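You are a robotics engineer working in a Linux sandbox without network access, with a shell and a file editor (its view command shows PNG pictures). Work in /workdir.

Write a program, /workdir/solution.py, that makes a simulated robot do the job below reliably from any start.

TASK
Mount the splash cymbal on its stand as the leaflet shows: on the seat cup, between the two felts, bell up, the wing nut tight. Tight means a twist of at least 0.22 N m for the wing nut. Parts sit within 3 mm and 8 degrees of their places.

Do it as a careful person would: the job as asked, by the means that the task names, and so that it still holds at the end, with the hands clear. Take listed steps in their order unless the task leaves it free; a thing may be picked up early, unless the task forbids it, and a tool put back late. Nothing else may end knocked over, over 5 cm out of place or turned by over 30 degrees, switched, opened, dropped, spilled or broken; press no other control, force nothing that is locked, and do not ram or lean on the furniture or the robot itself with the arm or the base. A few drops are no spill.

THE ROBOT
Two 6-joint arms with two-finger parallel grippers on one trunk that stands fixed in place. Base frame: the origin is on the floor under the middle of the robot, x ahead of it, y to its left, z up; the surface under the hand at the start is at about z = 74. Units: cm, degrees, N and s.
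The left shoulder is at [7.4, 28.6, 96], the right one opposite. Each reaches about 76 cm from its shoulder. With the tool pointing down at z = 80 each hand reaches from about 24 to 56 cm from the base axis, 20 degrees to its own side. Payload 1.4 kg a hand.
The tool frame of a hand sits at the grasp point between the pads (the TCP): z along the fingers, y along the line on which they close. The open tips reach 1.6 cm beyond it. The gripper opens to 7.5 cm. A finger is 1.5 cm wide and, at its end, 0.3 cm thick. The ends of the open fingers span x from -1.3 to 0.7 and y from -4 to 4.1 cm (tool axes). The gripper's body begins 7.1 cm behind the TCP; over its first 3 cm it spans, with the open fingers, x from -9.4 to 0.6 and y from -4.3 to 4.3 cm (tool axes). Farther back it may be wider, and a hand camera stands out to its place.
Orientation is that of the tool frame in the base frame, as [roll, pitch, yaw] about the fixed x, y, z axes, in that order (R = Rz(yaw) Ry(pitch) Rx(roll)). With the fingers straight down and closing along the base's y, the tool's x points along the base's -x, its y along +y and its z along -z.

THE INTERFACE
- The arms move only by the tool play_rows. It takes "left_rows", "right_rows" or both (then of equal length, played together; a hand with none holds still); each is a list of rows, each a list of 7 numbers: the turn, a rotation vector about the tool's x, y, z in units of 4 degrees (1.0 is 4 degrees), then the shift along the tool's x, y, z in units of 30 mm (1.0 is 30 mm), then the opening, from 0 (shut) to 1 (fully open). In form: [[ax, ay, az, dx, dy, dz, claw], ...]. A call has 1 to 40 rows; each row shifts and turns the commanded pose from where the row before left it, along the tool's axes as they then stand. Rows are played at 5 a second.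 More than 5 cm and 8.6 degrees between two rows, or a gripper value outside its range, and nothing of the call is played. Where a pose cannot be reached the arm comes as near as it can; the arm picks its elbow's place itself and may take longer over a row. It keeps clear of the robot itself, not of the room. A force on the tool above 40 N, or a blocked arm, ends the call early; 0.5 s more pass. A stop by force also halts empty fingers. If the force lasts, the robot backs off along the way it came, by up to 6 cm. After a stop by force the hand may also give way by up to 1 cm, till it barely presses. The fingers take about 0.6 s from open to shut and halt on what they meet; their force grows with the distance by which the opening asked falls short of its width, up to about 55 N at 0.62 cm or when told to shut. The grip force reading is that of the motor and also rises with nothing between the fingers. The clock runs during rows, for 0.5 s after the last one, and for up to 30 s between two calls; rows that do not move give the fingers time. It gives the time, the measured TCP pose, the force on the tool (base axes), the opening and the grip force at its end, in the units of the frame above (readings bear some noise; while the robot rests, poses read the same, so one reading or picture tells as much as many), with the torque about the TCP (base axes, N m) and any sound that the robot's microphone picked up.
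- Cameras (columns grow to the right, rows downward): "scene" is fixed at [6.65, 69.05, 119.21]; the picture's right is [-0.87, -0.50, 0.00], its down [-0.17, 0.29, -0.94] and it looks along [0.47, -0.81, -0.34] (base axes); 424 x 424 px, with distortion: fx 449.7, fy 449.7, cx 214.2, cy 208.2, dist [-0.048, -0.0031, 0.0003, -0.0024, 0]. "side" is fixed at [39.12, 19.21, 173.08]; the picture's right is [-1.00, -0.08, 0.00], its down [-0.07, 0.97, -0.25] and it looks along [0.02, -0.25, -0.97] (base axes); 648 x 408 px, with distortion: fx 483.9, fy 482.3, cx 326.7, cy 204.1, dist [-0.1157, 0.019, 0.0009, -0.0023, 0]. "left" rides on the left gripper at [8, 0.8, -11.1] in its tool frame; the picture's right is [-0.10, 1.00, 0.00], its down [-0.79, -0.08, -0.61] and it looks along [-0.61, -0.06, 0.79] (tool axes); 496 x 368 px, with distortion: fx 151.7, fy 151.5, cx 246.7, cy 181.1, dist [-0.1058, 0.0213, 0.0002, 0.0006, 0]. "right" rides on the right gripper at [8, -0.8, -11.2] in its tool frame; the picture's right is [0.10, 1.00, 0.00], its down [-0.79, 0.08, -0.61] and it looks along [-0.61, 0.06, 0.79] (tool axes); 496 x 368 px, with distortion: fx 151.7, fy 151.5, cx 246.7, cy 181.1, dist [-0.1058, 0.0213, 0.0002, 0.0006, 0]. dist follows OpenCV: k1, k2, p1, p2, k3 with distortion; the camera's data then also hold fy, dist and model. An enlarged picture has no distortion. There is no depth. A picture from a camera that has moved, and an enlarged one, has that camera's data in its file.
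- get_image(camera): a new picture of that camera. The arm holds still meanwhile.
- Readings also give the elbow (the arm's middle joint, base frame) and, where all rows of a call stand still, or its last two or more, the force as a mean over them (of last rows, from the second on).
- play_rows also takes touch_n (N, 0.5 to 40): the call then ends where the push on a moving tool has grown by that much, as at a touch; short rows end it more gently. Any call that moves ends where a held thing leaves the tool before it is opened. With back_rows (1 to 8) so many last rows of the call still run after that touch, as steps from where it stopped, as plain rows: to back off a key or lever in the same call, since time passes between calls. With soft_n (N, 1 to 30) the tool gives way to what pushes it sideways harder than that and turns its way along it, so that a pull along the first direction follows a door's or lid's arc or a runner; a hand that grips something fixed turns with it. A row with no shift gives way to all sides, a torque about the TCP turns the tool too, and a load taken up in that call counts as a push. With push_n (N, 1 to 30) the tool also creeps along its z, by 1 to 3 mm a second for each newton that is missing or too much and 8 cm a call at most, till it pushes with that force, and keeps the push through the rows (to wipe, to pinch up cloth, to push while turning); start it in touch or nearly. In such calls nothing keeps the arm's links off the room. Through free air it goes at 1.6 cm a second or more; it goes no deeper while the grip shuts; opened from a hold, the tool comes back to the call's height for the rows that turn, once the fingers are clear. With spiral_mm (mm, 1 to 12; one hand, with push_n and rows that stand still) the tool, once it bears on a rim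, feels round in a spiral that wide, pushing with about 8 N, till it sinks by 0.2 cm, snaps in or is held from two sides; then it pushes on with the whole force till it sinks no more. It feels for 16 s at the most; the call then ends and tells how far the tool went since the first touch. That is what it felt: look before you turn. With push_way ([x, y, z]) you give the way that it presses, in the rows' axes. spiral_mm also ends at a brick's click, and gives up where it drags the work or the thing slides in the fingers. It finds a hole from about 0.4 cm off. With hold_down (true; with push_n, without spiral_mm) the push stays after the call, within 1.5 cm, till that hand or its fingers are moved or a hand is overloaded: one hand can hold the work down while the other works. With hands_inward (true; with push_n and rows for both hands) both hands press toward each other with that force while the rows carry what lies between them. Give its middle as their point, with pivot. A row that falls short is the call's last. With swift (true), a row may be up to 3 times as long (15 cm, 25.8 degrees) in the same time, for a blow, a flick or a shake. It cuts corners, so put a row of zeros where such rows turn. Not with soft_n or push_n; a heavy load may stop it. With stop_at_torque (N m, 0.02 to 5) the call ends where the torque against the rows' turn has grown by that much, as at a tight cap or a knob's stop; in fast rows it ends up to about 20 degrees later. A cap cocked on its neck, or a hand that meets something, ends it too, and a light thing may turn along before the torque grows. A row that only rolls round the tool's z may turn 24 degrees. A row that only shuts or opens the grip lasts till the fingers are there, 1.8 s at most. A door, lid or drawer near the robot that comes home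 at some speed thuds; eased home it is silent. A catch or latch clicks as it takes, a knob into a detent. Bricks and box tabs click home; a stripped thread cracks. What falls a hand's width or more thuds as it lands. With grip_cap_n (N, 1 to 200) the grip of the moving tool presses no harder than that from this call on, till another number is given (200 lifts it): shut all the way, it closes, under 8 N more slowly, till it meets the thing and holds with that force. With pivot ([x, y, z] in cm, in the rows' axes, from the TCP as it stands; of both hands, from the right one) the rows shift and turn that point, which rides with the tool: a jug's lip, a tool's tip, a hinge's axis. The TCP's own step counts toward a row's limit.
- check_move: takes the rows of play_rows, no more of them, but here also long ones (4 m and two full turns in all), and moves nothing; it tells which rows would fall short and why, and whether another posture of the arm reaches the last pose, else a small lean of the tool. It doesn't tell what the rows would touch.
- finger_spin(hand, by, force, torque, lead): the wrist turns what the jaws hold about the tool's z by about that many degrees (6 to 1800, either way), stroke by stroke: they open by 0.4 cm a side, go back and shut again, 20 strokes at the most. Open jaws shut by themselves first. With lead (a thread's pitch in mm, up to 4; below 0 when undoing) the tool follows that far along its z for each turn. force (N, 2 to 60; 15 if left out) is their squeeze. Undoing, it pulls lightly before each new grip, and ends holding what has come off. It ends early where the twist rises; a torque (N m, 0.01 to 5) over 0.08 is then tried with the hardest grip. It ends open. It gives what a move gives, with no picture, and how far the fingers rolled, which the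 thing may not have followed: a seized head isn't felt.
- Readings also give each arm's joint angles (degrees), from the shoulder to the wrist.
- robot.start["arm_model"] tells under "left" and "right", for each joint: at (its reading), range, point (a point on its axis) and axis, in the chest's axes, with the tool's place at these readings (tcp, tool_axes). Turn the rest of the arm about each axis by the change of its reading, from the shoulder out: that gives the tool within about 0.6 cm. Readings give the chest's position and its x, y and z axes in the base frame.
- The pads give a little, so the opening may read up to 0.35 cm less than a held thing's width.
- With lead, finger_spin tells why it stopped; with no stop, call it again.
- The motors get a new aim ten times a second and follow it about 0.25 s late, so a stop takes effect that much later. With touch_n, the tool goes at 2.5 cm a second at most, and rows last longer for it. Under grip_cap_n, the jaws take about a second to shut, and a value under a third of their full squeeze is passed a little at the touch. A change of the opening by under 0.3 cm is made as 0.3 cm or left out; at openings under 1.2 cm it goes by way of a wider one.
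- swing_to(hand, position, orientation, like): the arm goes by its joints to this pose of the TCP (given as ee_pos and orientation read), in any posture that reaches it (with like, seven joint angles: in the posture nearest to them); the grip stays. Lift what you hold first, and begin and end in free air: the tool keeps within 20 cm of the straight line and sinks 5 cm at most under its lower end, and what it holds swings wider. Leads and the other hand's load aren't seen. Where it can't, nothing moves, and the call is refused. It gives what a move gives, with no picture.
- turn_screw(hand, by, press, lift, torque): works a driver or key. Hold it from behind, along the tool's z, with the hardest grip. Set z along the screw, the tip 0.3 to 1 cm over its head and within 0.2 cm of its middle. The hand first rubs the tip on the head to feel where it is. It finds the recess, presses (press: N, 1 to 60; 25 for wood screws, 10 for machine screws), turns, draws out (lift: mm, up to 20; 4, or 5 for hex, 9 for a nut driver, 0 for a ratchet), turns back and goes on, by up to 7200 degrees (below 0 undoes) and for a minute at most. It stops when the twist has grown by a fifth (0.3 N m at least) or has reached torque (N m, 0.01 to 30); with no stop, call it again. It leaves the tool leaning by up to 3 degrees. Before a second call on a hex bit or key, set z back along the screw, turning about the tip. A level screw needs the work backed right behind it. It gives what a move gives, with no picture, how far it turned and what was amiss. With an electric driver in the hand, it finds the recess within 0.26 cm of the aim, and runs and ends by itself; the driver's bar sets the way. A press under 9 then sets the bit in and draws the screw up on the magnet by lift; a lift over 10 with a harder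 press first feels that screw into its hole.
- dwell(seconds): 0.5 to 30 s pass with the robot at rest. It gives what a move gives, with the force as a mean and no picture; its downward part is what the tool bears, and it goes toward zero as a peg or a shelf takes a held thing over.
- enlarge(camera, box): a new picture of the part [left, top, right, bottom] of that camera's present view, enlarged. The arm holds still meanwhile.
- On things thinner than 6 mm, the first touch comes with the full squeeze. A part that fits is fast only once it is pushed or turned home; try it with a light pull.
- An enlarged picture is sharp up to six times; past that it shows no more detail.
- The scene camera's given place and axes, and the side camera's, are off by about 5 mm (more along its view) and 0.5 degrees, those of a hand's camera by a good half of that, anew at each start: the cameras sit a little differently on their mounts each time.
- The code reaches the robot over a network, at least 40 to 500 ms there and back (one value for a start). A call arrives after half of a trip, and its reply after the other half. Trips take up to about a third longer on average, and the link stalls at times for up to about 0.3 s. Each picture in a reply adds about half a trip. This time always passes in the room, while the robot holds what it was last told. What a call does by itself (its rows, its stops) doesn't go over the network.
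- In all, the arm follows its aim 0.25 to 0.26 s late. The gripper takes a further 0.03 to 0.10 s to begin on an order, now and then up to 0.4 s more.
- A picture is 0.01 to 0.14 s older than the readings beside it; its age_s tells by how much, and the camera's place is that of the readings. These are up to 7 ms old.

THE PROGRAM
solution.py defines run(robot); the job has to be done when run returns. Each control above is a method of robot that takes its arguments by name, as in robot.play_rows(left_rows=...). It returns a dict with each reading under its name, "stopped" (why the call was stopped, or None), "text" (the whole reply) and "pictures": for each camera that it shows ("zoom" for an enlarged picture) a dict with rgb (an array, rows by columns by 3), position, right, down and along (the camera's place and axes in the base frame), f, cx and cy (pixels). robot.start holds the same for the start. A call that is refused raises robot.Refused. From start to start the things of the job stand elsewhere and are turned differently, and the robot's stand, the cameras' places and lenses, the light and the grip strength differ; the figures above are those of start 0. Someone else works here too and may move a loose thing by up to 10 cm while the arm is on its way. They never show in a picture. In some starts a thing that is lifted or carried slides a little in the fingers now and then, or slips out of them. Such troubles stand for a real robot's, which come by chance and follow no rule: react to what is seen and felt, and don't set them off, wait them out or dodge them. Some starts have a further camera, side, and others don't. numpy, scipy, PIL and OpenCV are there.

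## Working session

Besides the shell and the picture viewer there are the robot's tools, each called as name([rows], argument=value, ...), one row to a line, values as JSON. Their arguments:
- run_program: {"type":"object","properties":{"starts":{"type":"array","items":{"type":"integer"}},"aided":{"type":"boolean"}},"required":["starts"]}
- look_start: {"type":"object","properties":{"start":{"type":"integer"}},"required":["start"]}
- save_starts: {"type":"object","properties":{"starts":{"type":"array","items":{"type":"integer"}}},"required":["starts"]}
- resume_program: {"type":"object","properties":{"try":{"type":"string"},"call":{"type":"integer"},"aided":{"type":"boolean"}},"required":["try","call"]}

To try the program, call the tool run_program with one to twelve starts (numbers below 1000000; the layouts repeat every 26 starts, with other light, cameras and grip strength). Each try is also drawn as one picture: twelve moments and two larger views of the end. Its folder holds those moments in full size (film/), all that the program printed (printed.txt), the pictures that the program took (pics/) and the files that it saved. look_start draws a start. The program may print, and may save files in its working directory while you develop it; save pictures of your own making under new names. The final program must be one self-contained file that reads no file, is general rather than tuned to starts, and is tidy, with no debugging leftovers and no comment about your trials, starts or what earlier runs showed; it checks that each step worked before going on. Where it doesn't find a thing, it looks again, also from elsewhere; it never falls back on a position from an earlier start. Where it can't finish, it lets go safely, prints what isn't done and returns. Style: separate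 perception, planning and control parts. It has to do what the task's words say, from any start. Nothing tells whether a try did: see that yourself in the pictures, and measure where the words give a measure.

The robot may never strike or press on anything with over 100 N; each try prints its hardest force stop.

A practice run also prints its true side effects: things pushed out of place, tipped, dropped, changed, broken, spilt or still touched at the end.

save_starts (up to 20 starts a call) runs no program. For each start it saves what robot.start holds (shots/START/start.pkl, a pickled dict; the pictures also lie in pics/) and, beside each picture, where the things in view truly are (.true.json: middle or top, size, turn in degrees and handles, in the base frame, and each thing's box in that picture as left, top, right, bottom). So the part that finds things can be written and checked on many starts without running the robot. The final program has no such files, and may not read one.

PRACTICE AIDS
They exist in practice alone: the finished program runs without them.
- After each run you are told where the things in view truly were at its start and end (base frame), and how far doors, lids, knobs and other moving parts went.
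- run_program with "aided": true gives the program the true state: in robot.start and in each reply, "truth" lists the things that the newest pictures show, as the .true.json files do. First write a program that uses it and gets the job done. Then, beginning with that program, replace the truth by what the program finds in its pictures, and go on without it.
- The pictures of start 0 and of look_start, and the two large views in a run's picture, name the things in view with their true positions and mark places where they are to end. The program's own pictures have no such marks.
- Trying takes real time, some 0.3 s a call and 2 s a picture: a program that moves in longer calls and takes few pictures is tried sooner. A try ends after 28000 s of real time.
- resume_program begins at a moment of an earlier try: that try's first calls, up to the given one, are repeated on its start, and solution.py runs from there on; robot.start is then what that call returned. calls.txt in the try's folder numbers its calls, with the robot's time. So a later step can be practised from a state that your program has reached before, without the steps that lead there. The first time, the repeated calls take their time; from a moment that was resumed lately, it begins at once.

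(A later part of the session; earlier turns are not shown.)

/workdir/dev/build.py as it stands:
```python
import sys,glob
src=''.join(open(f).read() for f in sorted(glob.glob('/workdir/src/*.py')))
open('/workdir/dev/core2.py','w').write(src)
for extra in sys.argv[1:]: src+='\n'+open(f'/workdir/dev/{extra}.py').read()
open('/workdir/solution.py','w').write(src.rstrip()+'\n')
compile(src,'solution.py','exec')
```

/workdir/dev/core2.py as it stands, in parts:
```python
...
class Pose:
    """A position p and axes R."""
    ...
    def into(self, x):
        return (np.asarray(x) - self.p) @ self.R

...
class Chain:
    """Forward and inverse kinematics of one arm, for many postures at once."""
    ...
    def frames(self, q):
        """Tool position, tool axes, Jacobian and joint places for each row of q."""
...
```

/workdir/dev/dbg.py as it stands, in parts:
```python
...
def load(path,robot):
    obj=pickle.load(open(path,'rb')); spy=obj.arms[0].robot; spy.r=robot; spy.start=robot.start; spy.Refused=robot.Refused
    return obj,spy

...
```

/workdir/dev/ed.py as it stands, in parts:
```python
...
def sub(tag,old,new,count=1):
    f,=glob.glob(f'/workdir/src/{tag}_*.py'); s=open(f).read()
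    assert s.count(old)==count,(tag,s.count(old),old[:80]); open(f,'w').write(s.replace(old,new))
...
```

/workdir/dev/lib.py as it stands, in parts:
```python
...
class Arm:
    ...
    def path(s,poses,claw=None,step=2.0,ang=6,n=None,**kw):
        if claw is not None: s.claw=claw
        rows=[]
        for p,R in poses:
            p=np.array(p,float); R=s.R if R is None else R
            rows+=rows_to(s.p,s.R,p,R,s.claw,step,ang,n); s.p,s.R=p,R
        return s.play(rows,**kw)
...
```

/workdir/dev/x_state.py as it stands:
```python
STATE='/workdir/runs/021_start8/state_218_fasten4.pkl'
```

```bash
cd /workdir && cat dev/dbg.py; cat dev/res.sh; cat dev/ov.py; cat dev/ed.py; ls dev
```

```text
# ---- development harness ----
import pickle, sys, os
np.set_printoptions(precision=2,suppress=True,linewidth=170)
class Spy:
    def __init__(s,robot): s.r=robot; s.start=robot.start; s.n=0; s.truth={}; s.Refused=robot.Refused; s.note(robot.start)
    def note(s,r):
        seen={}
        for t in r.get('truth') or []: seen.setdefault(t['name'],[]).append(t)
        s.truth.update(seen)
    def __getattr__(s,k):
        if k.startswith('__') or k=='r': raise AttributeError(k)
        f=getattr(s.r,k)
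        def g(**kw):
            r=f(**kw); s.n+=1; s.note(r)
            if k not in('get_image','enlarge'):
                extra=[l for l in r['text'].split('\n') if l and not l.startswith(('time_s','left_','right_','chest','right joints','left joints','stops so far')) and 'stops so far' not in l]
                if extra or r['stopped']: print('   !!',s.n,str(extra)[:300])
            return r
        return g
    def __getstate__(s): return dict(n=s.n,truth=s.truth)
    def __setstate__(s,d): s.__dict__.update(d)
    def T(s,name): return ' '.join(f"{t['centre']} yaw{t['yaw']} tilt{t['tilt']}" for t in s.truth.get(name,[]))
def overlay(view, traces, scale=2):
    im = cv2.resize((255*(view.rgb[..., ::-1]/255)**.75).astype(np.uint8), None, fx=scale, fy=scale, interpolation=cv2.INTER_CUBIC)
    for t in traces:
        if t.view is not view: continue
        for u, g in zip(t.uv, getattr(t, 'good', np.ones(len(t.uv), bool))):
            cv2.circle(im, (int(((u[0] + .5) * scale - .5) * 16), int(((u[1] + .5) * scale - .5) * 16)), 7, (0, 255, 0) if g else (255, 0, 255), -1, cv2.LINE_AA, 4)
    return im
LAST=[]; NSAVE=[0]
_refine=refine
def refine(*a,**k):
    r=_refine(*a,**k); LAST[:]=r[0]; return r
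def shot(tag,views=None,traces=None):
    traces=LAST if traces is None else traces
    views=views or list({id(t.view):t.view for t in traces}.values())
    os.makedirs('ov',exist_ok=True)
    for v in views:
        NSAVE[0]+=1; cv2.imwrite(f'ov/{NSAVE[0]:03d}_{tag}.jpg',overlay(v,traces),[1,90])
Pose.__repr__=lambda s:f'{s.p} t{np.degrees(np.arcsin(s.R[:2,2]))}'
def state(a,tag=''):
    print(f'#{a.robot.n}',tag,a.side[0],a.pose.p,'lag',a.aim.p-a.read_pose().p,'F',a.reading('wrist_force'),'T',a.reading('torque'),'w',a.width,a.reading('grasp_force'))
class Pk(pickle.Pickler):
    def reducer_override(s,o):
        if isinstance(o,Kind): return (eval,('__import__("builtins").DEVG["%s"]'%{'stand':'STAND','seat cup':'CUP','felt':'FELT','cymbal':'CYMBAL','wing nut':'NUT'}[o.name],))
        if isinstance(o,type) and globals().get(o.__name__) is o: return (eval,('__import__("builtins").DEVG["%s"]'%o.__name__,))
        return NotImplemented
import builtins; builtins.DEVG=globals()
def save(obj,spy,tag):
    for a in obj.arms: a.reply={k:v for k,v in a.reply.items() if k!='pictures'}
    Pk(open(f'state_{spy.n}_{tag}.pkl','wb')).dump(obj); print('saved',spy.n,tag)
def load(path,robot):
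    obj=pickle.load(open(path,'rb')); spy=obj.arms[0].robot; spy.r=robot; spy.start=robot.start; spy.Refused=robot.Refused
    return obj,spy

NAMES={'seat cup':'seat cup','wing nut':'wing nut','felt':'cymbal felt','cymbal':'splash cymbal','stand':'cymbal stand'}
SPY=[None]
def al(P): return f'az{bearing(P.R[:,2]):.0f} l{np.degrees(np.arccos(-P.R[2,2])):.0f}'
def log(*a): print(f'#{SPY[0].n}',*a)
def tru(p):
    T=SPY[0].truth.get(NAMES[p.kind.name])
    if not T: return ''
    t=min(T,key=lambda t:length(np.array(t['centre'])-p.middle)); return f"| truth {t['centre']} y{t['yaw']} t{t['tilt']}"
def hook(cls,name,after=None,before=None):
    f=getattr(cls,name)
    def g(*a,**k):
        c=before(*a,**k) if before else None
        r=f(*a,**k)
        if after: after(r,c,*a,**k)
        return r
    setattr(cls,name,g)
BEST=[0]
hook(Scene,'best_of',lambda r,c,*a:BEST.__setitem__(0,r))
def _find(r,c,s,p,a,w): log('find',p.kind.name,a.side[0],r,f'{BEST[0]:.2f}',p.middle,f't{p.pose.tilt():.0f} y{bearing(p.pose.R[:,0]):.0f}',tru(p)); shot('find_'+p.kind.name,traces=s.traces([LAST[0].view],[p]) if LAST else []); (not r) and shot('findwide',[w],[])
hook(Scene,'find',_find)
hook(Scene,'find_board',lambda r,c,s,v:(log('board',r,s.board.pose.p,f'{bearing(s.board.pose.R[:,0]):.1f} {agreement(LAST):.2f}'),shot('board')))
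def _look(r,c,s,a):
    b,t=agreement(LAST,s.board),agreement(LAST,s.stand); d=a.pose.minus(c)
    if b<.62 or t<.4 or length(d[:3])>.5 or VERB: log('look',a.side[0],f'board {b:.2f} stand {t:.2f} d',d[:3],np.degrees(d[3:])); shot('look',[r])
hook(Scene,'look',_look,lambda s,a:a.pose)
hook(Scene,'confirm',lambda r,c,s,p,a,w:(log('confirm',p.kind.name,a.side[0],al(a.pose),r,f'{agreement(LAST):.2f}',p.pose.p-c.p,f't{p.pose.tilt():.0f}'),shot('confirm')),lambda s,p,a,w:p.pose)
def _gauge(r,c,s,p,arms,groups=None):
    log('gauge',p.kind.name,r,f'{agreement(LAST,p):.2f} rod {agreement(LAST,s.stand):.2f} hole',p.hole-s.on_rod(ROD_TOP),f't{p.pose.tilt():.1f} y{bearing(p.pose.R[:,0]):.0f} d',p.pose.p-c.p,tru(p))
    if len(arms)>1 or agreement(LAST,p)<.6 or VERB: shot('gauge',[v for v in {id(t.view):t.view for t in LAST}.values() if v.f[0]>160])
hook(Scene,'gauge',_gauge,lambda s,p,*a:p.pose)
hook(Arm,'take',lambda r,c,a,p:log('take',r,'w',a.width,'F',a.reading('wrist_force'),'off',c),lambda a,p:a.pose.into(p.hold)-p.kind.pad)
hook(Job,'lower',lambda r,c,j,a:log('lower',r,al(a.pose),'F',a.reading('wrist_force'),'w',a.width))
hook(Job,'engage',lambda r,c,j,a:log('engage',r,RISE))
TW=[]; RISE=[0]
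hook(Arm,'move',lambda r,c,a,*x,**k:RISE.__setitem__(0,round(float(a.pose.p[2]-c),2)),lambda a,*x,**k:a.pose.p[2])
hook(Arm,'press',lambda r,c,a,*x:TW.append((a.reading('torque')[2],*a.reading('wrist_force'))))
def _screw(r,c,j,a,g):
    T=np.array(TW); log('screw',a.side[0],r,c,'->',al(a.pose),'w',a.width,'T',T[:,0],'Fz',T[-1,3],f'lat {length(T[:,1:3]).max():.1f}',SPY[0].T('cymbal stand')); TW.clear()
hook(Job,'screw',_screw,lambda j,a,g:al(a.pose))
def _step(j,step,*a):
    if SAVE: save(j,SPY[0],step.__name__+(str(j.scene.parts.index(a[0])) if a else ''))
hook(Job,'persevere',None,_step)
FL=[]
hook(Arm,'follow',lambda r,c,a,path,free=True:FL.append(dict(n=SPY[0].n,side=a.side,q0=c[0],aim0=c[1],x=c[2],path=np.array(path),aim=a.aim_q,q=a.q,dir=a.direction,free=free,J=a.chain.frames(a.q)[2][0],load=a.load and a.load.kind.name,F=a.reading('wrist_force'),T=a.reading('torque'))),lambda a,*x,**k:(a.q,a.aim_q,a.friction.centre.copy()))
def peek(a,tag,x=None):
    w=wide_view(a); p=a.load; v=close_view(a,w,a.pose.out([0,0,1]),3.6); shot(tag,[v],[Trace(v,p,[a.hand])] if p else [])
def _lifted(r,c,j,a,p,P):
    if p.pose.tilt()>LYING: peek(a,'lifted'); log('lifted',a.width,tru(p))
hook(Job,'fetch',_lifted)
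def _bo(j,a,k):
    if a.load and a.load.known and a.pose.p[2]<80: peek(a,'down'); log('down',al(a.pose),a.width,a.load.middle,f't{a.load.pose.tilt():.0f}',tru(a.load),a.reading('wrist_force'))
hook(Job,'back_off',None,_bo)
VERB=False; SAVE=True
_run=run
def run(robot):
    SPY[0]=Spy(robot); _run(SPY[0]); pickle.dump(FL,open('follow.pkl','wb')); log('end',SPY[0].r.dwell(seconds=.5)['time_s'])
def resume(robot,path):
    job,SPY[0]=load(path,robot); return job
#!/bin/bash
# res.sh RUN_START CALL [extras]
f=$(ls /workdir/runs/$1/state_$2_*.pkl | head -1); echo "STATE='$f'" > /workdir/dev/x_state.py; shift; shift; python3 /workdir/dev/build.py dbg x_state x_res "$@"; echo $f
import sys,glob,os; sys.path.insert(0,'/workdir/dev')
from mont import mont
r=sys.argv[1].split('_'); d=sorted(glob.glob(f'/workdir/runs/{int(r[0]):03d}_'+(f'start{r[1]}' if len(r)>1 else '*')))[0]
fs=sorted(glob.glob(d+'/ov/*.jpg')); a=sys.argv[2] if len(sys.argv)>2 else ':'
print(len(fs))
if a[0].isalpha(): fs=[f for f in fs if a in os.path.basename(f)][-12:]
else: fs=eval('fs['+a+']') if ':' in a else [fs[int(i)] for i in a.split(',')]
cols=int(sys.argv[3]) if len(sys.argv)>3 else 3; w=int(sys.argv[4]) if len(sys.argv)>4 else 496
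mont(fs,cols,w=w,h=w*368//496)
import glob
def sub(tag,old,new,count=1):
    f,=glob.glob(f'/workdir/src/{tag}_*.py'); s=open(f).read()
    assert s.count(old)==count,(tag,s.count(old),old[:80]); open(f,'w').write(s.replace(old,new))
def between(tag,a,b,new):
    f,=glob.glob(f'/workdir/src/{tag}_*.py'); s=open(f).read()
    assert s.count(a)==1,(tag,s.count(a),a); i=s.index(a); j=s.index(b,i+len(a)) if b else len(s); open(f,'w').write(s[:i]+new+s[j:])
__pycache__
ba.py
ba2.py
ba22.pkl
build.py
core.py
core2.py
cymreach.py
dbg.py
dims.py
ed.py
err.py
err2.py
err3.py
fing.py
holdreach.py
kin.py
lib.py
mont.py
ov.py
reach.py
reg0.py
res.sh
shapes.py
src_old
swreach.py
t.py
t_fr.py
t_plan.py
t_right.py
t_spots.py
vis.py
x_base.py
x_cup.py
x_cym.py
x_cym2.py
x_felt.py
x_find.py
x_motion.py
x_nut.py
x_res.py
x_state.py
x_top.py
x_turn.py
x_turn2.py
```

```bash
cd /workdir && python3 dev/build.py dbg
```

```text
(no output)
```

run_program(starts=[0,1,2,3,4,10], aided=true)

```text
start 0: the program crashed; ended at 21 s after 16 calls; force stops 0; side effects: none; picture: runs/026_start0/film.png
truly, at the start (base frame, cm): seat cup middle [40.5, -15.5, 76.7], turned -90.0 degrees; cymbal felt middle [50.0, -15.5, 75.5], turned -90.0 degrees; splash cymbal middle [45.0, 15.0, 80.4], turned -90.0 degrees; cymbal felt middle [47.8, -22.2, 75.5], turned -54.0 degrees; wing nut middle [40.0, -24.0, 76.1], turned -65.0 degrees; cymbal stand middle [45.0, -3.0, 83.3], turned -90.0 degrees; grey parts board middle [45.0, -3.0, 77.8], turned -90.0 degrees
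truly, at the end (base frame, cm): seat cup middle [40.5, -15.5, 76.7], turned -90.0 degrees; cymbal felt middle [50.0, -15.5, 75.5], turned -90.0 degrees; splash cymbal middle [45.0, 15.0, 80.4], turned -90.0 degrees; cymbal felt middle [47.8, -22.2, 75.5], turned -54.0 degrees; wing nut middle [40.0, -24.0, 76.1], turned -65.0 degrees; cymbal stand middle [45.0, -3.0, 83.3], turned -90.0 degrees; grey parts board middle [45.0, -3.0, 77.8], turned -90.0 degrees; leaflet middle [72.9, 7.7, 87.3], turned -91.0 degrees
saved 0 survey
#6 board True [45.6  -3.16 74.9 ] -0.6 0.87
#7 find cymbal l True 0.99 [45.89 14.97 80.35] t1 y4 | truth [45.0, 15.0, 80.4] y-90.0 t0
#8 find stand r True 0.84 [45.78 -2.9  75.7 ] t0 y0 | truth [45.0, -3.0, 83.3] y-90.0 t0
#9 find seat cup r True 0.94 [ 40.91 -15.57  76.71] t1 y5 | truth [40.5, -15.5, 76.7] y-90.0 t0
#10 find felt r True 0.92 [ 48.26 -22.35  75.5 ] t1 y0 | truth [47.8, -22.2, 75.5] y-54.0 t0
#11 find felt r True 0.91 [ 50.6  -15.65  75.5 ] t1 y-0 | truth [50.0, -15.5, 75.5] y-90.0 t0
#12 find wing nut r True 0.70 [ 40.35 -24.11  76.08] t1 y116 | truth [40.0, -24.0, 76.1] y-65.0 t0
saved 12 mount0
Traceback (most recent call last):
  File "solution.py", line 1710, in run
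    SPY[0]=Spy(robot); _run(SPY[0]); pickle.dump(FL,open('follow.pkl','wb')); log('end',SPY[0].r.dwell(seconds=.5)['time_s'])
                       ~~~~^^^^^^^^
  File "solution.py", line 1595, in run
    step()
    ~~~~^^
  File "solution.py", line 1318, in do
    self.persevere(self.mount, part)
    ~~~~~~~~~~~~~~^^^^^^^^^^^^^^^^^^
  File "solution.py", line 1667, in g
    r=f(*a,**k)
  File "solution.py", line 1328, in persevere
    return step(*arguments)
  File "solution.py", line 1469, in mount
    self.fetch(arm, part, pose)
    ~~~~~~~~~~^^^^^^^^^^^^^^^^^
  File "solution.py", line 1667, in g
    r=f(*a,**k)
  File "solution.py", line 1402, in fetch
    wide = self.scene.look(arm)
  File "solution.py", line 1667, in g
    r=f(*a,**k)
  File "solution.py", line 654, in look
    search(arm.hand, sigma, self.traces([wide], self.landmarks()))
                                                ~~~~~~~~~~~~~~^^
  File "solution.py", line 618, in landmarks
    return [self.board] + [self.stand] * self.stand.known
                          ~~~~~~~~~~~~~^~~~~~~~~~~~~~~~~~
TypeError: can't multiply sequence by non-int of type 'numpy.bool'

start 1: the program crashed; ended at 20 s after 16 calls; force stops 0; side effects: none; picture: runs/026_start1/film.png
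truly, at the start (base frame, cm): seat cup middle [45.5, -15.5, 76.7], turned -90.0 degrees; cymbal felt middle [55.1, -17.3, 75.5], turned 28.0 degrees; splash cymbal middle [50.0, 15.0, 80.4], turned -90.0 degrees; cymbal felt middle [54.0, -24.0, 75.5], turned -90.0 degrees; wing nut middle [45.0, -24.0, 76.1], turned -65.0 degrees; cymbal stand middle [50.0, -3.0, 83.3], turned -90.0 degrees; grey parts board middle [50.0, -3.0, 77.8], turned -90.0 degrees
truly, at the end (base frame, cm): seat cup middle [45.5, -15.5, 76.7], turned -90.0 degrees; cymbal felt middle [55.1, -17.3, 75.5], turned 28.0 degrees; splash cymbal middle [50.0, 15.0, 80.4], turned -90.0 degrees; cymbal felt middle [54.0, -24.0, 75.5], turned -90.0 degrees; wing nut middle [45.0, -24.0, 76.1], turned -65.0 degrees; cymbal stand middle [50.0, -3.0, 83.3], turned -90.0 degrees; grey parts board middle [50.0, -3.0, 77.8], turned -90.0 degrees; leaflet middle [76.8, 2.6, 87.3], turned -91.0 degrees
saved 0 survey
#6 board True [50.5  -3.18 74.9 ] 0.7 0.88
#7 find cymbal l True 0.98 [50.35 15.06 80.34] t1 y0 | truth [50.0, 15.0, 80.4] y-90.0 t0
#8 find stand r True 0.81 [50.77 -2.95 75.7 ] t0 y0 | truth [50.0, -3.0, 83.3] y-90.0 t0
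#9 find seat cup r True 0.95 [ 46.18 -15.69  76.69] t1 y4 | truth [45.5, -15.5, 76.7] y-90.0 t0
#10 find felt r True 0.95 [ 55.94 -17.31  75.5 ] t0 y-2 | truth [55.1, -17.3, 75.5] y28.0 t0
#11 find felt r True 0.96 [ 54.88 -24.08  75.48] t1 y1 | truth [54.0, -24.0, 75.5] y-90.0 t0
#12 find wing nut r True 0.73 [ 45.8  -24.23  76.06] t1 y117 | truth [45.0, -24.0, 76.1] y-65.0 t0
saved 12 mount0
Traceback (most recent call last):
  File "solution.py", line 1710, in run
    SPY[0]=Spy(robot); _run(SPY[0]); pickle.dump(FL,open('follow.pkl','wb')); log('end',SPY[0].r.dwell(seconds=.5)['time_s'])
                       ~~~~^^^^^^^^
  File "solution.py", line 1595, in run
    step()
    ~~~~^^
  File "solution.py", line 1318, in do
    self.persevere(self.mount, part)
    ~~~~~~~~~~~~~~^^^^^^^^^^^^^^^^^^
  File "solution.py", line 1667, in g
    r=f(*a,**k)
  File "solution.py", line 1328, in persevere
    return step(*arguments)
  File "solution.py", line 1469, in mount
    self.fetch(arm, part, pose)
    ~~~~~~~~~~^^^^^^^^^^^^^^^^^
  File "solution.py", line 1667, in g
    r=f(*a,**k)
  File "solution.py", line 1402, in fetch
    wide = self.scene.look(arm)
  File "solution.py", line 1667, in g
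    r=f(*a,**k)
  File "solution.py", line 654, in look
    search(arm.hand, sigma, self.traces([wide], self.landmarks()))
                                                ~~~~~~~~~~~~~~^^
  File "solution.py", line 618, in landmarks
    return [self.board] + [self.stand] * self.stand.known
                          ~~~~~~~~~~~~~^~~~~~~~~~~~~~~~~~
TypeError: can't multiply sequence by non-int of type 'numpy.bool'

start 2: the program crashed; ended at 34 s after 24 calls; force stops 0; side effects: none; picture: runs/026_start2/film.png
truly, at the start (base frame, cm): seat cup middle [45.5, -10.5, 76.7], turned -90.0 degrees; cymbal felt middle [55.3, -8.7, 75.5], turned 7.0 degrees; splash cymbal middle [50.0, 20.0, 80.4], turned -90.0 degrees; cymbal felt middle [52.5, -18.6, 75.5], turned 59.0 degrees; wing nut middle [45.0, -19.0, 76.1], turned -65.0 degrees; cymbal stand middle [50.0, 2.0, 83.3], turned -90.0 degrees; grey parts board middle [50.0, 2.0, 77.8], turned -90.0 degrees
truly, at the end (base frame, cm): seat cup middle [45.5, -10.5, 76.7], turned -90.0 degrees; cymbal felt middle [55.3, -8.7, 75.5], turned 7.0 degrees; splash cymbal middle [50.0, 20.0, 80.4], turned -90.0 degrees; cymbal felt middle [52.5, -18.6, 75.5], turned 59.0 degrees; wing nut middle [45.0, -19.0, 76.1], turned -65.0 degrees; cymbal stand middle [50.0, 2.0, 83.3], turned -90.0 degrees; grey parts board middle [50.0, 2.0, 77.8], turned -90.0 degrees; leaflet middle [84.4, 0.0, 87.3], turned -106.0 degrees
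saved 0 survey
#6 board True [50.44  2.22 74.9 ] -0.0 0.81
#7 find cymbal l True 0.79 [50.65 20.03 80.39] t1 y1 | truth [50.0, 20.0, 80.4] y-90.0 t0
#9 find stand r False 0.24 [0.  0.  0.8] t0 y0 | truth [50.0, 2.0, 83.3] y-90.0 t0
#12 find stand l False 0.09 [0.  0.  0.8] t0 y0 | truth [50.0, 2.0, 83.3] y-90.0 t0
#13 find seat cup r True 0.97 [45.91 -9.96 76.71] t0 y1 | truth [45.5, -10.5, 76.7] y-90.0 t0
#14 find felt r True 0.96 [55.94 -8.14 75.49] t1 y-0 | truth [55.3, -8.7, 75.5] y7.0 t0
#15 find felt r True 0.95 [ 53.04 -18.13  75.51] t1 y1 | truth [52.5, -18.6, 75.5] y59.0 t0
#17 find wing nut r True 0.86 [ 45.42 -18.52  76.08] t0 y115 | truth [45.0, -19.0, 76.1] y-65.0 t0
saved 17 mount0
#19 look r board 0.93 stand 0.00 d [ 0.12 -0.2   0.11] [-0.07 -0.1  -0.17]
#20 find stand r True 0.79 [50.52  2.65 75.7 ] t0 y0 | truth [50.0, 2.0, 83.3] y-90.0 t0
Traceback (most recent call last):
  File "solution.py", line 1710, in run
    SPY[0]=Spy(robot); _run(SPY[0]); pickle.dump(FL,open('follow.pkl','wb')); log('end',SPY[0].r.dwell(seconds=.5)['time_s'])
                       ~~~~^^^^^^^^
  File "solution.py", line 1595, in run
    step()
    ~~~~^^
  File "solution.py", line 1318, in do
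    self.persevere(self.mount, part)
    ~~~~~~~~~~~~~~^^^^^^^^^^^^^^^^^^
  File "solution.py", line 1667, in g
    r=f(*a,**k)
  File "solution.py", line 1328, in persevere
    return step(*arguments)
  File "solution.py", line 1469, in mount
    self.fetch(arm, part, pose)
    ~~~~~~~~~~^^^^^^^^^^^^^^^^^
  File "solution.py", line 1667, in g
    r=f(*a,**k)
  File "solution.py", line 1402, in fetch
    wide = self.scene.look(arm)
  File "solution.py", line 1667, in g
    r=f(*a,**k)
  File "solution.py", line 654, in look
    search(arm.hand, sigma, self.traces([wide], self.landmarks()))
                                                ~~~~~~~~~~~~~~^^
  File "solution.py", line 618, in landmarks
    return [self.board] + [self.stand] * self.stand.known
                          ~~~~~~~~~~~~~^~~~~~~~~~~~~~~~~~
TypeError: can't multiply sequence by non-int of type 'numpy.bool'

start 3: the program crashed; ended at 18 s after 16 calls; force stops 0; side effects: none; picture: runs/026_start3/film.png
truly, at the start (base frame, cm): seat cup middle [41.7, -10.3, 76.7], turned -16.0 degrees; cymbal felt middle [50.0, -10.5, 75.5], turned -90.0 degrees; splash cymbal middle [45.0, 20.0, 80.4], turned -90.0 degrees; cymbal felt middle [49.0, -19.0, 75.5], turned -90.0 degrees; wing nut middle [40.0, -19.0, 76.1], turned -65.0 degrees; cymbal stand middle [45.0, 2.0, 83.3], turned -90.0 degrees; grey parts board middle [45.0, 2.0, 77.8], turned -90.0 degrees
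truly, at the end (base frame, cm): seat cup middle [41.7, -10.3, 76.7], turned -16.0 degrees; cymbal felt middle [50.0, -10.5, 75.5], turned -90.0 degrees; splash cymbal middle [45.0, 20.0, 80.4], turned -90.0 degrees; cymbal felt middle [49.0, -19.0, 75.5], turned -90.0 degrees; wing nut middle [40.0, -19.0, 76.1], turned -65.0 degrees; cymbal stand middle [45.0, 2.0, 83.3], turned -90.0 degrees; grey parts board middle [45.0, 2.0, 77.8], turned -90.0 degrees; leaflet middle [78.9, 7.5, 87.3], turned -108.0 degrees
saved 0 survey
#6 board True [45.47  2.36 74.9 ] 1.6 0.88
#7 find cymbal l True 0.98 [45.05 20.44 80.39] t1 y-1 | truth [45.0, 20.0, 80.4] y-90.0 t0
#8 find stand r True 0.85 [45.68  2.73 75.7 ] t0 y0 | truth [45.0, 2.0, 83.3] y-90.0 t0
#9 find seat cup r True 0.91 [42.54 -9.87 76.69] t0 y-4 | truth [41.7, -10.3, 76.7] y-16.0 t0
#10 find felt r True 0.95 [ 50.22 -18.44  75.49] t1 y4 | truth [49.0, -19.0, 75.5] y-90.0 t0
#11 find felt r True 0.94 [51.   -9.81 75.48] t1 y1 | truth [50.0, -10.5, 75.5] y-90.0 t0
#12 find wing nut r True 0.87 [ 41.08 -18.69  76.08] t1 y116 | truth [40.0, -19.0, 76.1] y-65.0 t0
saved 12 mount0
Traceback (most recent call last):
  File "solution.py", line 1710, in run
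    SPY[0]=Spy(robot); _run(SPY[0]); pickle.dump(FL,open('follow.pkl','wb')); log('end',SPY[0].r.dwell(seconds=.5)['time_s'])
                       ~~~~^^^^^^^^
  File "solution.py", line 1595, in run
    step()
    ~~~~^^
  File "solution.py", line 1318, in do
    self.persevere(self.mount, part)
    ~~~~~~~~~~~~~~^^^^^^^^^^^^^^^^^^
  File "solution.py", line 1667, in g
    r=f(*a,**k)
  File "solution.py", line 1328, in persevere
    return step(*arguments)
  File "solution.py", line 1469, in mount
    self.fetch(arm, part, pose)
    ~~~~~~~~~~^^^^^^^^^^^^^^^^^
  File "solution.py", line 1667, in g
    r=f(*a,**k)
  File "solution.py", line 1402, in fetch
    wide = self.scene.look(arm)
  File "solution.py", line 1667, in g
    r=f(*a,**k)
  File "solution.py", line 654, in look
    search(arm.hand, sigma, self.traces([wide], self.landmarks()))
                                                ~~~~~~~~~~~~~~^^
  File "solution.py", line 618, in landmarks
    return [self.board] + [self.stand] * self.stand.known
                          ~~~~~~~~~~~~~^~~~~~~~~~~~~~~~~~
TypeError: can't multiply sequence by non-int of type 'numpy.bool'

start 4: the program ran to its end; ended at 43 s after 27 calls; force stops 0; side effects: none; picture: runs/026_start4/film.png
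truly, at the start (base frame, cm): seat cup middle [39.7, -7.1, 76.7], turned -104.0 degrees; cymbal felt middle [50.0, -5.5, 75.5], turned -90.0 degrees; splash cymbal middle [45.0, 25.0, 80.4], turned -90.0 degrees; cymbal felt middle [47.3, -12.1, 75.5], turned 96.0 degrees; wing nut middle [40.0, -14.0, 76.1], turned -65.0 degrees; cymbal stand middle [45.0, 7.0, 83.3], turned -90.0 degrees; grey parts board middle [45.0, 7.0, 77.8], turned -90.0 degrees
truly, at the end (base frame, cm): seat cup middle [39.7, -7.1, 76.7], turned -104.0 degrees; cymbal felt middle [50.0, -5.5, 75.5], turned -90.0 degrees; splash cymbal middle [45.0, 25.0, 80.4], turned -90.0 degrees; cymbal felt middle [47.3, -12.1, 75.5], turned 96.0 degrees; wing nut middle [40.0, -14.0, 76.1], turned -65.0 degrees; cymbal stand middle [45.0, 7.0, 83.3], turned -90.0 degrees; grey parts board middle [45.0, 7.0, 77.8], turned -90.0 degrees; address label middle [41.3, 74.0, 81.5], turned -90.0 degrees
 80.4 ] t1 y2 | truth [45.0, 25.0, 80.4] y-90.0 t0
#8 find stand r True 0.88 [45.78  6.42 75.7 ] t0 y0 | truth [45.0, 7.0, 83.3] y-90.0 t0
#9 find seat cup r True 0.92 [40.27 -7.96 76.66] t0 y-2 | truth [39.7, -7.1, 76.7] y-104.0 t0
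#10 find felt r True 0.96 [ 47.92 -12.9   75.48] t1 y3 | truth [47.3, -12.1, 75.5] y96.0 t0
#11 find felt r True 0.98 [50.65 -6.28 75.49] t0 y0 | truth [50.0, -5.5, 75.5] y-90.0 t0
#12 find wing nut r True 0.82 [ 40.59 -14.87  76.08] t0 y116 | truth [40.0, -14.0, 76.1] y-65.0 t0
saved 12 mount0
   !! 15 ['left hand out of reach, approached as far as the arm can: row 17 (row 17: the arm would meet the other arm; short by 0.5 cm and 1.0 degrees)', 'the left forearm leant on something, up to 5 N']
Setback: a pose was out of reach.
   !! 16 ['right hand out of reach, approached as far as the arm can: row 1 (row 1: the arm would meet the other arm; short by 1.2 cm and 2.0 degrees)']
Setback: a pose was out of reach.
   !! 17 ['right hand out of reach, approached as far as the arm can: row 1 (row 1: the arm would meet the other arm; short by 1.3 cm and 3.0 degrees)']
Setback: a pose was out of reach.
   !! 18 ['right hand out of reach, approached as far as the arm can: row 1 (row 1: the arm would meet the other arm; short by 1.2 cm and 3.0 degrees)']
Setback: a pose was out of reach.
   !! 19 ['right hand out of reach, approached as far as the arm can: row 1 (row 1: the arm would meet the other arm; short by 1.2 cm and 3.0 degrees)']
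Setback: a pose was out of reach.
   !! 20 ['right hand out of reach, approached as far as the arm can: row 1 (row 1: the arm would meet the other arm; short by 1.2 cm and 3.0 degrees)']
Setback: a pose was out of reach.
   !! 21 ['right hand out of reach, approached as far as the arm can: row 1 (row 1: the arm would meet the other arm; short by 1.3 cm and 3.0 degrees)']
Setback: a pose was out of reach.
   !! 22 ['right hand out of reach, approached as far as the arm can: row 1 (row 1: the arm would meet the other arm; short by 1.2 cm and 3.0 degrees)']
Setback: a pose was out of reach.
   !! 23 ['right hand out of reach, approached as far as the arm can: row 1 (row 1: the arm would meet the other arm; short by 1.2 cm and 3.0 degrees)']
Setback: a pose was out of reach.
Stopped: a pose was out of reach.
saved 23 withdraw
Not done: the seat cup is not mounted, the felt is not mounted, the cymbal is not mounted, the felt is not mounted, the wing nut is not mounted, the wing nut is not tight.
#26 end 42.7

start 10: the program crashed; ended at 23 s after 18 calls; force stops 0; side effects: none; picture: runs/026_start10/film.png
truly, at the start (base frame, cm): seat cup middle [40.5, -15.5, 76.7], turned -90.0 degrees; cymbal felt middle [50.0, -15.5, 75.5], turned -90.0 degrees; splash cymbal middle [45.0, 15.0, 80.4], turned -90.0 degrees; cymbal felt middle [49.0, -24.0, 75.5], turned -90.0 degrees; wing nut middle [40.5, -23.4, 75.8], turned 112.0 degrees; cymbal stand middle [45.0, -3.0, 83.3], turned -90.0 degrees; grey parts board middle [45.0, -3.0, 77.8], turned -90.0 degrees
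truly, at the end (base frame, cm): seat cup middle [40.5, -15.5, 76.7], turned -90.0 degrees; cymbal felt middle [50.0, -15.5, 75.5], turned -90.0 degrees; splash cymbal middle [45.0, 15.0, 80.4], turned -90.0 degrees; cymbal felt middle [49.0, -24.0, 75.5], turned -90.0 degrees; wing nut middle [40.5, -23.4, 75.8], turned 112.0 degrees; cymbal stand middle [45.0, -3.0, 83.3], turned -90.0 degrees; grey parts board middle [45.0, -3.0, 77.8], turned -90.0 degrees; leaflet middle [78.8, 6.5, 87.3], turned -89.0 degrees
saved 0 survey
#6 board True [45.51 -3.2  74.9 ] -0.7 0.86
#7 find cymbal l True 0.97 [45.75 14.91 80.37] t1 y3 | truth [45.0, 15.0, 80.4] y-90.0 t0
#8 find stand r True 0.86 [45.68 -2.96 75.7 ] t0 y0 | truth [45.0, -3.0, 83.3] y-90.0 t0
#9 find seat cup r True 0.96 [ 40.84 -15.6   76.69] t1 y-0 | truth [40.5, -15.5, 76.7] y-90.0 t0
#10 find felt r True 0.95 [ 50.49 -15.66  75.49] t1 y2 | truth [50.0, -15.5, 75.5] y-90.0 t0
#11 find felt r True 0.94 [ 49.37 -24.19  75.5 ] t1 y-1 | truth [49.0, -24.0, 75.5] y-90.0 t0
#14 find wing nut r True 0.71 [ 40.78 -23.52  75.85] t90 y112 | truth [40.5, -23.4, 75.8] y112.0 t90
saved 14 mount0
Traceback (most recent call last):
  File "solution.py", line 1710, in run
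    SPY[0]=Spy(robot); _run(SPY[0]); pickle.dump(FL,open('follow.pkl','wb')); log('end',SPY[0].r.dwell(seconds=.5)['time_s'])
                       ~~~~^^^^^^^^
  File "solution.py", line 1595, in run
    step()
    ~~~~^^
  File "solution.py", line 1318, in do
    self.persevere(self.mount, part)
    ~~~~~~~~~~~~~~^^^^^^^^^^^^^^^^^^
  File "solution.py", line 1667, in g
    r=f(*a,**k)
  File "solution.py", line 1328, in persevere
    return step(*arguments)
  File "solution.py", line 1469, in mount
    self.fetch(arm, part, pose)
    ~~~~~~~~~~^^^^^^^^^^^^^^^^^
  File "solution.py", line 1667, in g
    r=f(*a,**k)
  File "solution.py", line 1402, in fetch
    wide = self.scene.look(arm)
  File "solution.py", line 1667, in g
    r=f(*a,**k)
  File "solution.py", line 654, in look
    search(arm.hand, sigma, self.traces([wide], self.landmarks()))
                                                ~~~~~~~~~~~~~~^^
  File "solution.py", line 618, in landmarks
    return [self.board] + [self.stand] * self.stand.known
                          ~~~~~~~~~~~~~^~~~~~~~~~~~~~~~~~
TypeError: can't multiply sequence by non-int of type 'numpy.bool'
```

```bash
cd /workdir && python3 - <<'E'
import sys; sys.path.insert(0,'dev')
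from ed import *
sub('d','return [self.board] + [self.stand] * self.stand.known','return [self.board, self.stand] if self.stand.known else [self.board]')
E
cat runs/026_start4/printed.txt | head -20; cat runs/026_start4/calls.txt | cut -c1-200 | head -30
```

```text
saved 0 survey
#6 board True [45.51  6.12 74.9 ] -0.2 0.86
#7 find cymbal l True 0.99 [45.62 24.27 80.4 ] t1 y2 | truth [45.0, 25.0, 80.4] y-90.0 t0
#8 find stand r True 0.88 [45.78  6.42 75.7 ] t0 y0 | truth [45.0, 7.0, 83.3] y-90.0 t0
#9 find seat cup r True 0.92 [40.27 -7.96 76.66] t0 y-2 | truth [39.7, -7.1, 76.7] y-104.0 t0
#10 find felt r True 0.96 [ 47.92 -12.9   75.48] t1 y3 | truth [47.3, -12.1, 75.5] y96.0 t0
#11 find felt r True 0.98 [50.65 -6.28 75.49] t0 y0 | truth [50.0, -5.5, 75.5] y-90.0 t0
#12 find wing nut r True 0.82 [ 40.59 -14.87  76.08] t0 y116 | truth [40.0, -14.0, 76.1] y-65.0 t0
saved 12 mount0
   !! 15 ['left hand out of reach, approached as far as the arm can: row 17 (row 17: the arm would meet the other arm; short by 0.5 cm and 1.0 degrees)', 'the left forearm leant on something, up to 5 N']
Setback: a pose was out of reach.
   !! 16 ['right hand out of reach, approached as far as the arm can: row 1 (row 1: the arm would meet the other arm; short by 1.2 cm and 2.0 degrees)']
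Setback: a pose was out of reach.
   !! 17 ['right hand out of reach, approached as far as the arm can: row 1 (row 1: the arm would meet the other arm; short by 1.3 cm and 3.0 degrees)']
Setback: a pose was out of reach.
   !! 18 ['right hand out of reach, approached as far as the arm can: row 1 (row 1: the arm would meet the other arm; short by 1.2 cm and 3.0 degrees)']
Setback: a pose was out of reach.
   !! 19 ['right hand out of reach, approached as far as the arm can: row 1 (row 1: the arm would meet the other arm; short by 1.2 cm and 3.0 degrees)']
Setback: a pose was out of reach.
   !! 20 ['right hand out of reach, approached as far as the arm can: row 1 (row 1: the arm would meet the other arm; short by 1.2 cm and 3.0 degrees)']
1 2.6 s play_rows
2 5.0 s play_rows
3 5.0 s get_image
4 5.2 s get_image
5 5.3 s enlarge
6 5.4 s enlarge
7 5.8 s enlarge
8 6.0 s enlarge
9 6.3 s enlarge
10 7.0 s enlarge
11 7.5 s enlarge
12 7.9 s enlarge
13 12.8 s play_rows
14 14.0 s play_rows
15 18.0 s play_rows
16 19.4 s play_rows
17 20.8 s play_rows
18 22.2 s play_rows
19 23.6 s play_rows
20 25.0 s play_rows
21 26.4 s play_rows
22 27.9 s play_rows
23 29.3 s play_rows
24 33.5 s play_rows
25 35.8 s play_rows
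26 41.6 s play_rows
27 42.7 s dwell
```

View /workdir/runs/026_start4/film.png

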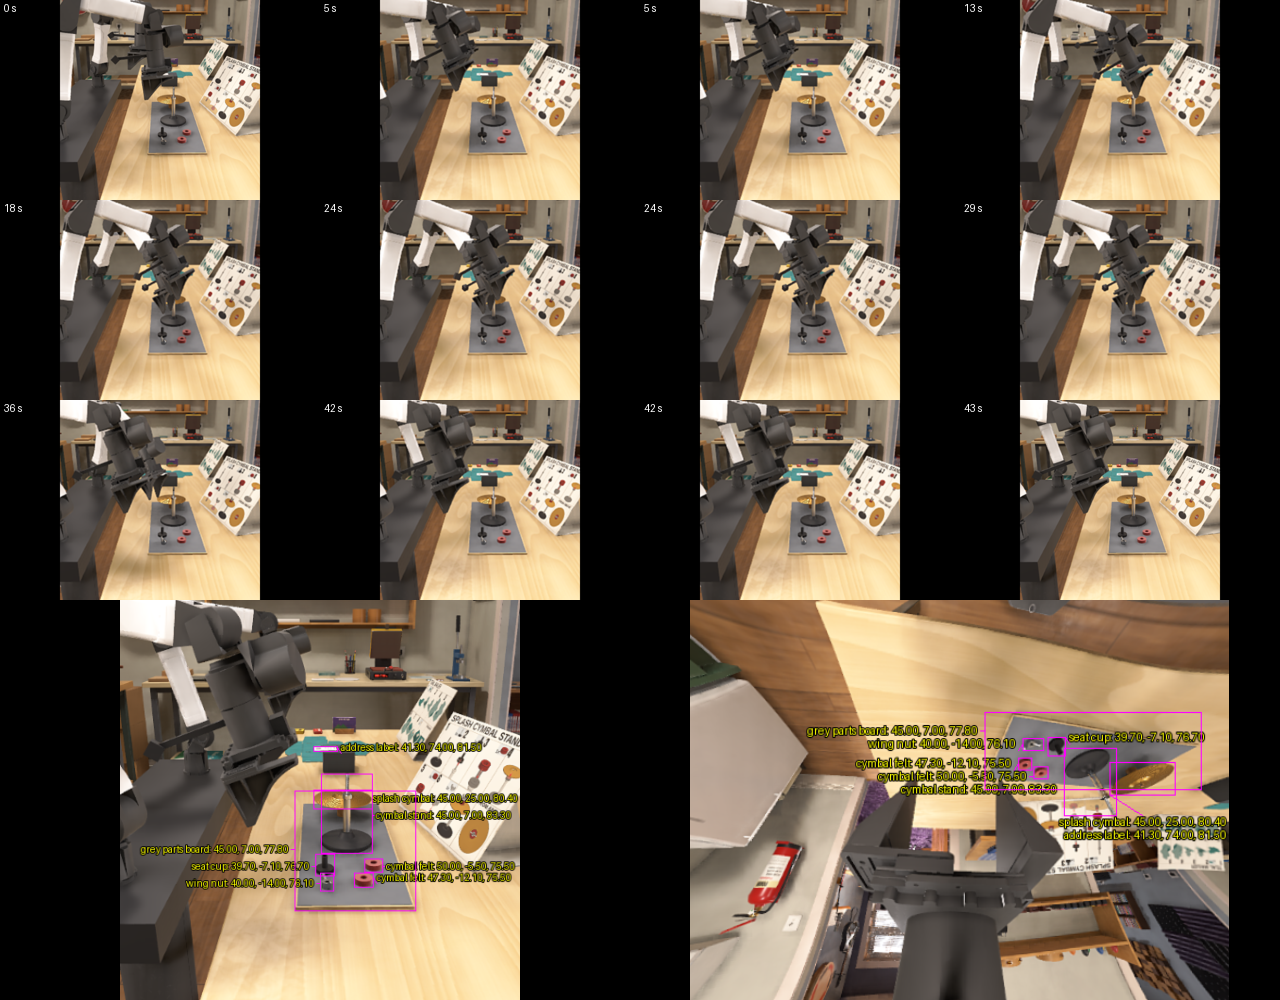

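```bash
cd /workdir && cat dev/t_plan.py && python3 - <<'E'
import sys; sys.path.insert(0,'dev')
from core2 import *
import pickle,glob
s=pickle.load(open(sorted(glob.glob('shots/*/start.pkl'))[0],'rb'))
c=Chain(s,'right')
p,R,J,pts=c.frames(c.home)
P=Pose(p[0],R[0]); print(np.round(P.into(pts[0]),1))
print(np.degrees(c.low),np.degrees(c.high))
E
```

```text
import sys,json,glob,pickle,time; sys.path.insert(0,'/workdir/dev')
from core2 import *
np.set_printoptions(precision=1,suppress=True,linewidth=170)
class Rb: pass
def setq(a,q):
    a.q=q; a.bias.advance(q); a.place_hand(a.bias.true_poses(q)[0])
def setw(a,w): a.reply=dict(a.reply); a.reply[a.side+'_width']=w; a.hand.solids=hand_solids(w)
def make(k):
    r=Rb(); r.start=pickle.load(open(f'/workdir/shots/{k}/start.pkl','rb')); job=Job(r); sc=job.scene
    T={}
    for f in glob.glob(f'/workdir/shots/{k}/pics/*.true.json'):
        d=json.load(open(f)); d=d['things'] if isinstance(d,dict) else d
        for t in d:
            if not any(np.allclose(t['centre'],u['centre'],atol=.3) for u in T.setdefault(t['name'],[])): T[t['name']].append(t)
    S=np.array([*T['cymbal stand'][0]['centre'][:2],BOARD_Z]); sc.board.pose=Pose(S); sc.stand.pose=Pose(S); sc.stand.known=True
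    fe=sorted(T['cymbal felt'],key=lambda t:length(np.array(t['centre'][:2])-S[:2]))
    for p,t in zip(sc.parts,[T['seat cup'][0],fe[0],T['splash cymbal'][0],fe[1],T['wing nut'][0]]):
        p.pose=Pose([*t['centre'][:2],BOARD_Z+(PEG_HEIGHT if p.kind is CYMBAL else 0)],yawed(t['yaw'])); p.known=True; p.origin=p.pose.p
    sc.fixtures=[Thing(PEG,Pose(sc.parts[2].pose.p-PEG_HEIGHT*UP))]
    for a in job.arms: setq(a,a.joints_for([Pose([30,18*a.sign,99],leaning(-10*a.sign,18))])[0][0])
    return job
def go(job,a,P):
    t=time.time(); r=job.planner.route(a,P); c=job.planner.crowding(a,np.array([a.q,*r])) if r else 0
    if r: setq(a,r[-1])
    return f'[{len(r)} c{c:.1f} {time.time()-t:.1f}s]'
def al(P): return f'az {bearing(P.R[:,2]):.0f} lean {np.degrees(np.arccos(-P.R[2,2])):.0f}'
if __name__=='__main__':
  for k in map(int,sys.argv[1:]):
    job=make(k); sc=job.scene; pl=job.planner; print('start',k,sc.stand.pose.p,[pl.margins(a,[pl.post(a),pl.rest(a)]) for a in job.arms],len(list(pl.viewpoints(sc.stand))))
    for p in sc.parts:
      try:
        t=time.time(); a,P=pl.grasp(p); t=time.time()-t; o=job.other(a); s=go(job,o,pl.post(o)); setw(a,p.kind.opening); s+=go(job,a,way_in(p.kind,P)[0])
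        m=pl.margins(a,[P])[0]; room=pl.room(a,hand_solids(p.kind.opening)+[HAND_CAMERA],way_in(p.kind,P),p).min()
        setq(a,a.joints_for([P])[0][0]); a.load=p; p.pose=p.gripped(a.pose); setw(a,sum(p.kind.widths)/2); setq(a,a.joints_for([P.shifted(5*UP)])[0][0])
        H,half=pl.threading(a,p.kind,a.pose,p.pose); s+=go(job,a,H)
        print(f'   {p.kind.name:9s}',a.side,al(P),f'm {m:.0f} room {room:.1f} {t:.1f}s ->',al(H),half,s)
        setq(a,a.joints_for([job.holding(a,-p.kind.depth)])[0][0]); a.unload(); p.pose=Pose(sc.on_rod(p.seat),p.pose.R); p.mounted=True; setw(a,p.kind.opening); setq(a,a.joints_for([way_in(p.kind,a.pose)[0]])[0][0])
      except Setback as e: print('   FAIL',p.kind.name,e); a.load=None
    p.pose=Pose(sc.on_rod(16.6)); a,*r=pl.strokes(p); print('   strokes',a.side,r,go(job,job.other(a),pl.rest(job.other(a))),go(job,a,astride(p,r[1]+45,r[0]).shifted(2.5*UP)))
[[ 22.  -11.8   9.1]
 [ 20.2 -11.    5. ]
 [ 18.6 -10.1 -21.3]
 [ -4.4   0.  -24. ]
 [ -8.    1.6 -16.6]
 [ -4.4  -0.  -13.1]]
[-148.  -88.   23.  -88.    2. -118.] [173. 118. 175.  88. 178. 118.]
```

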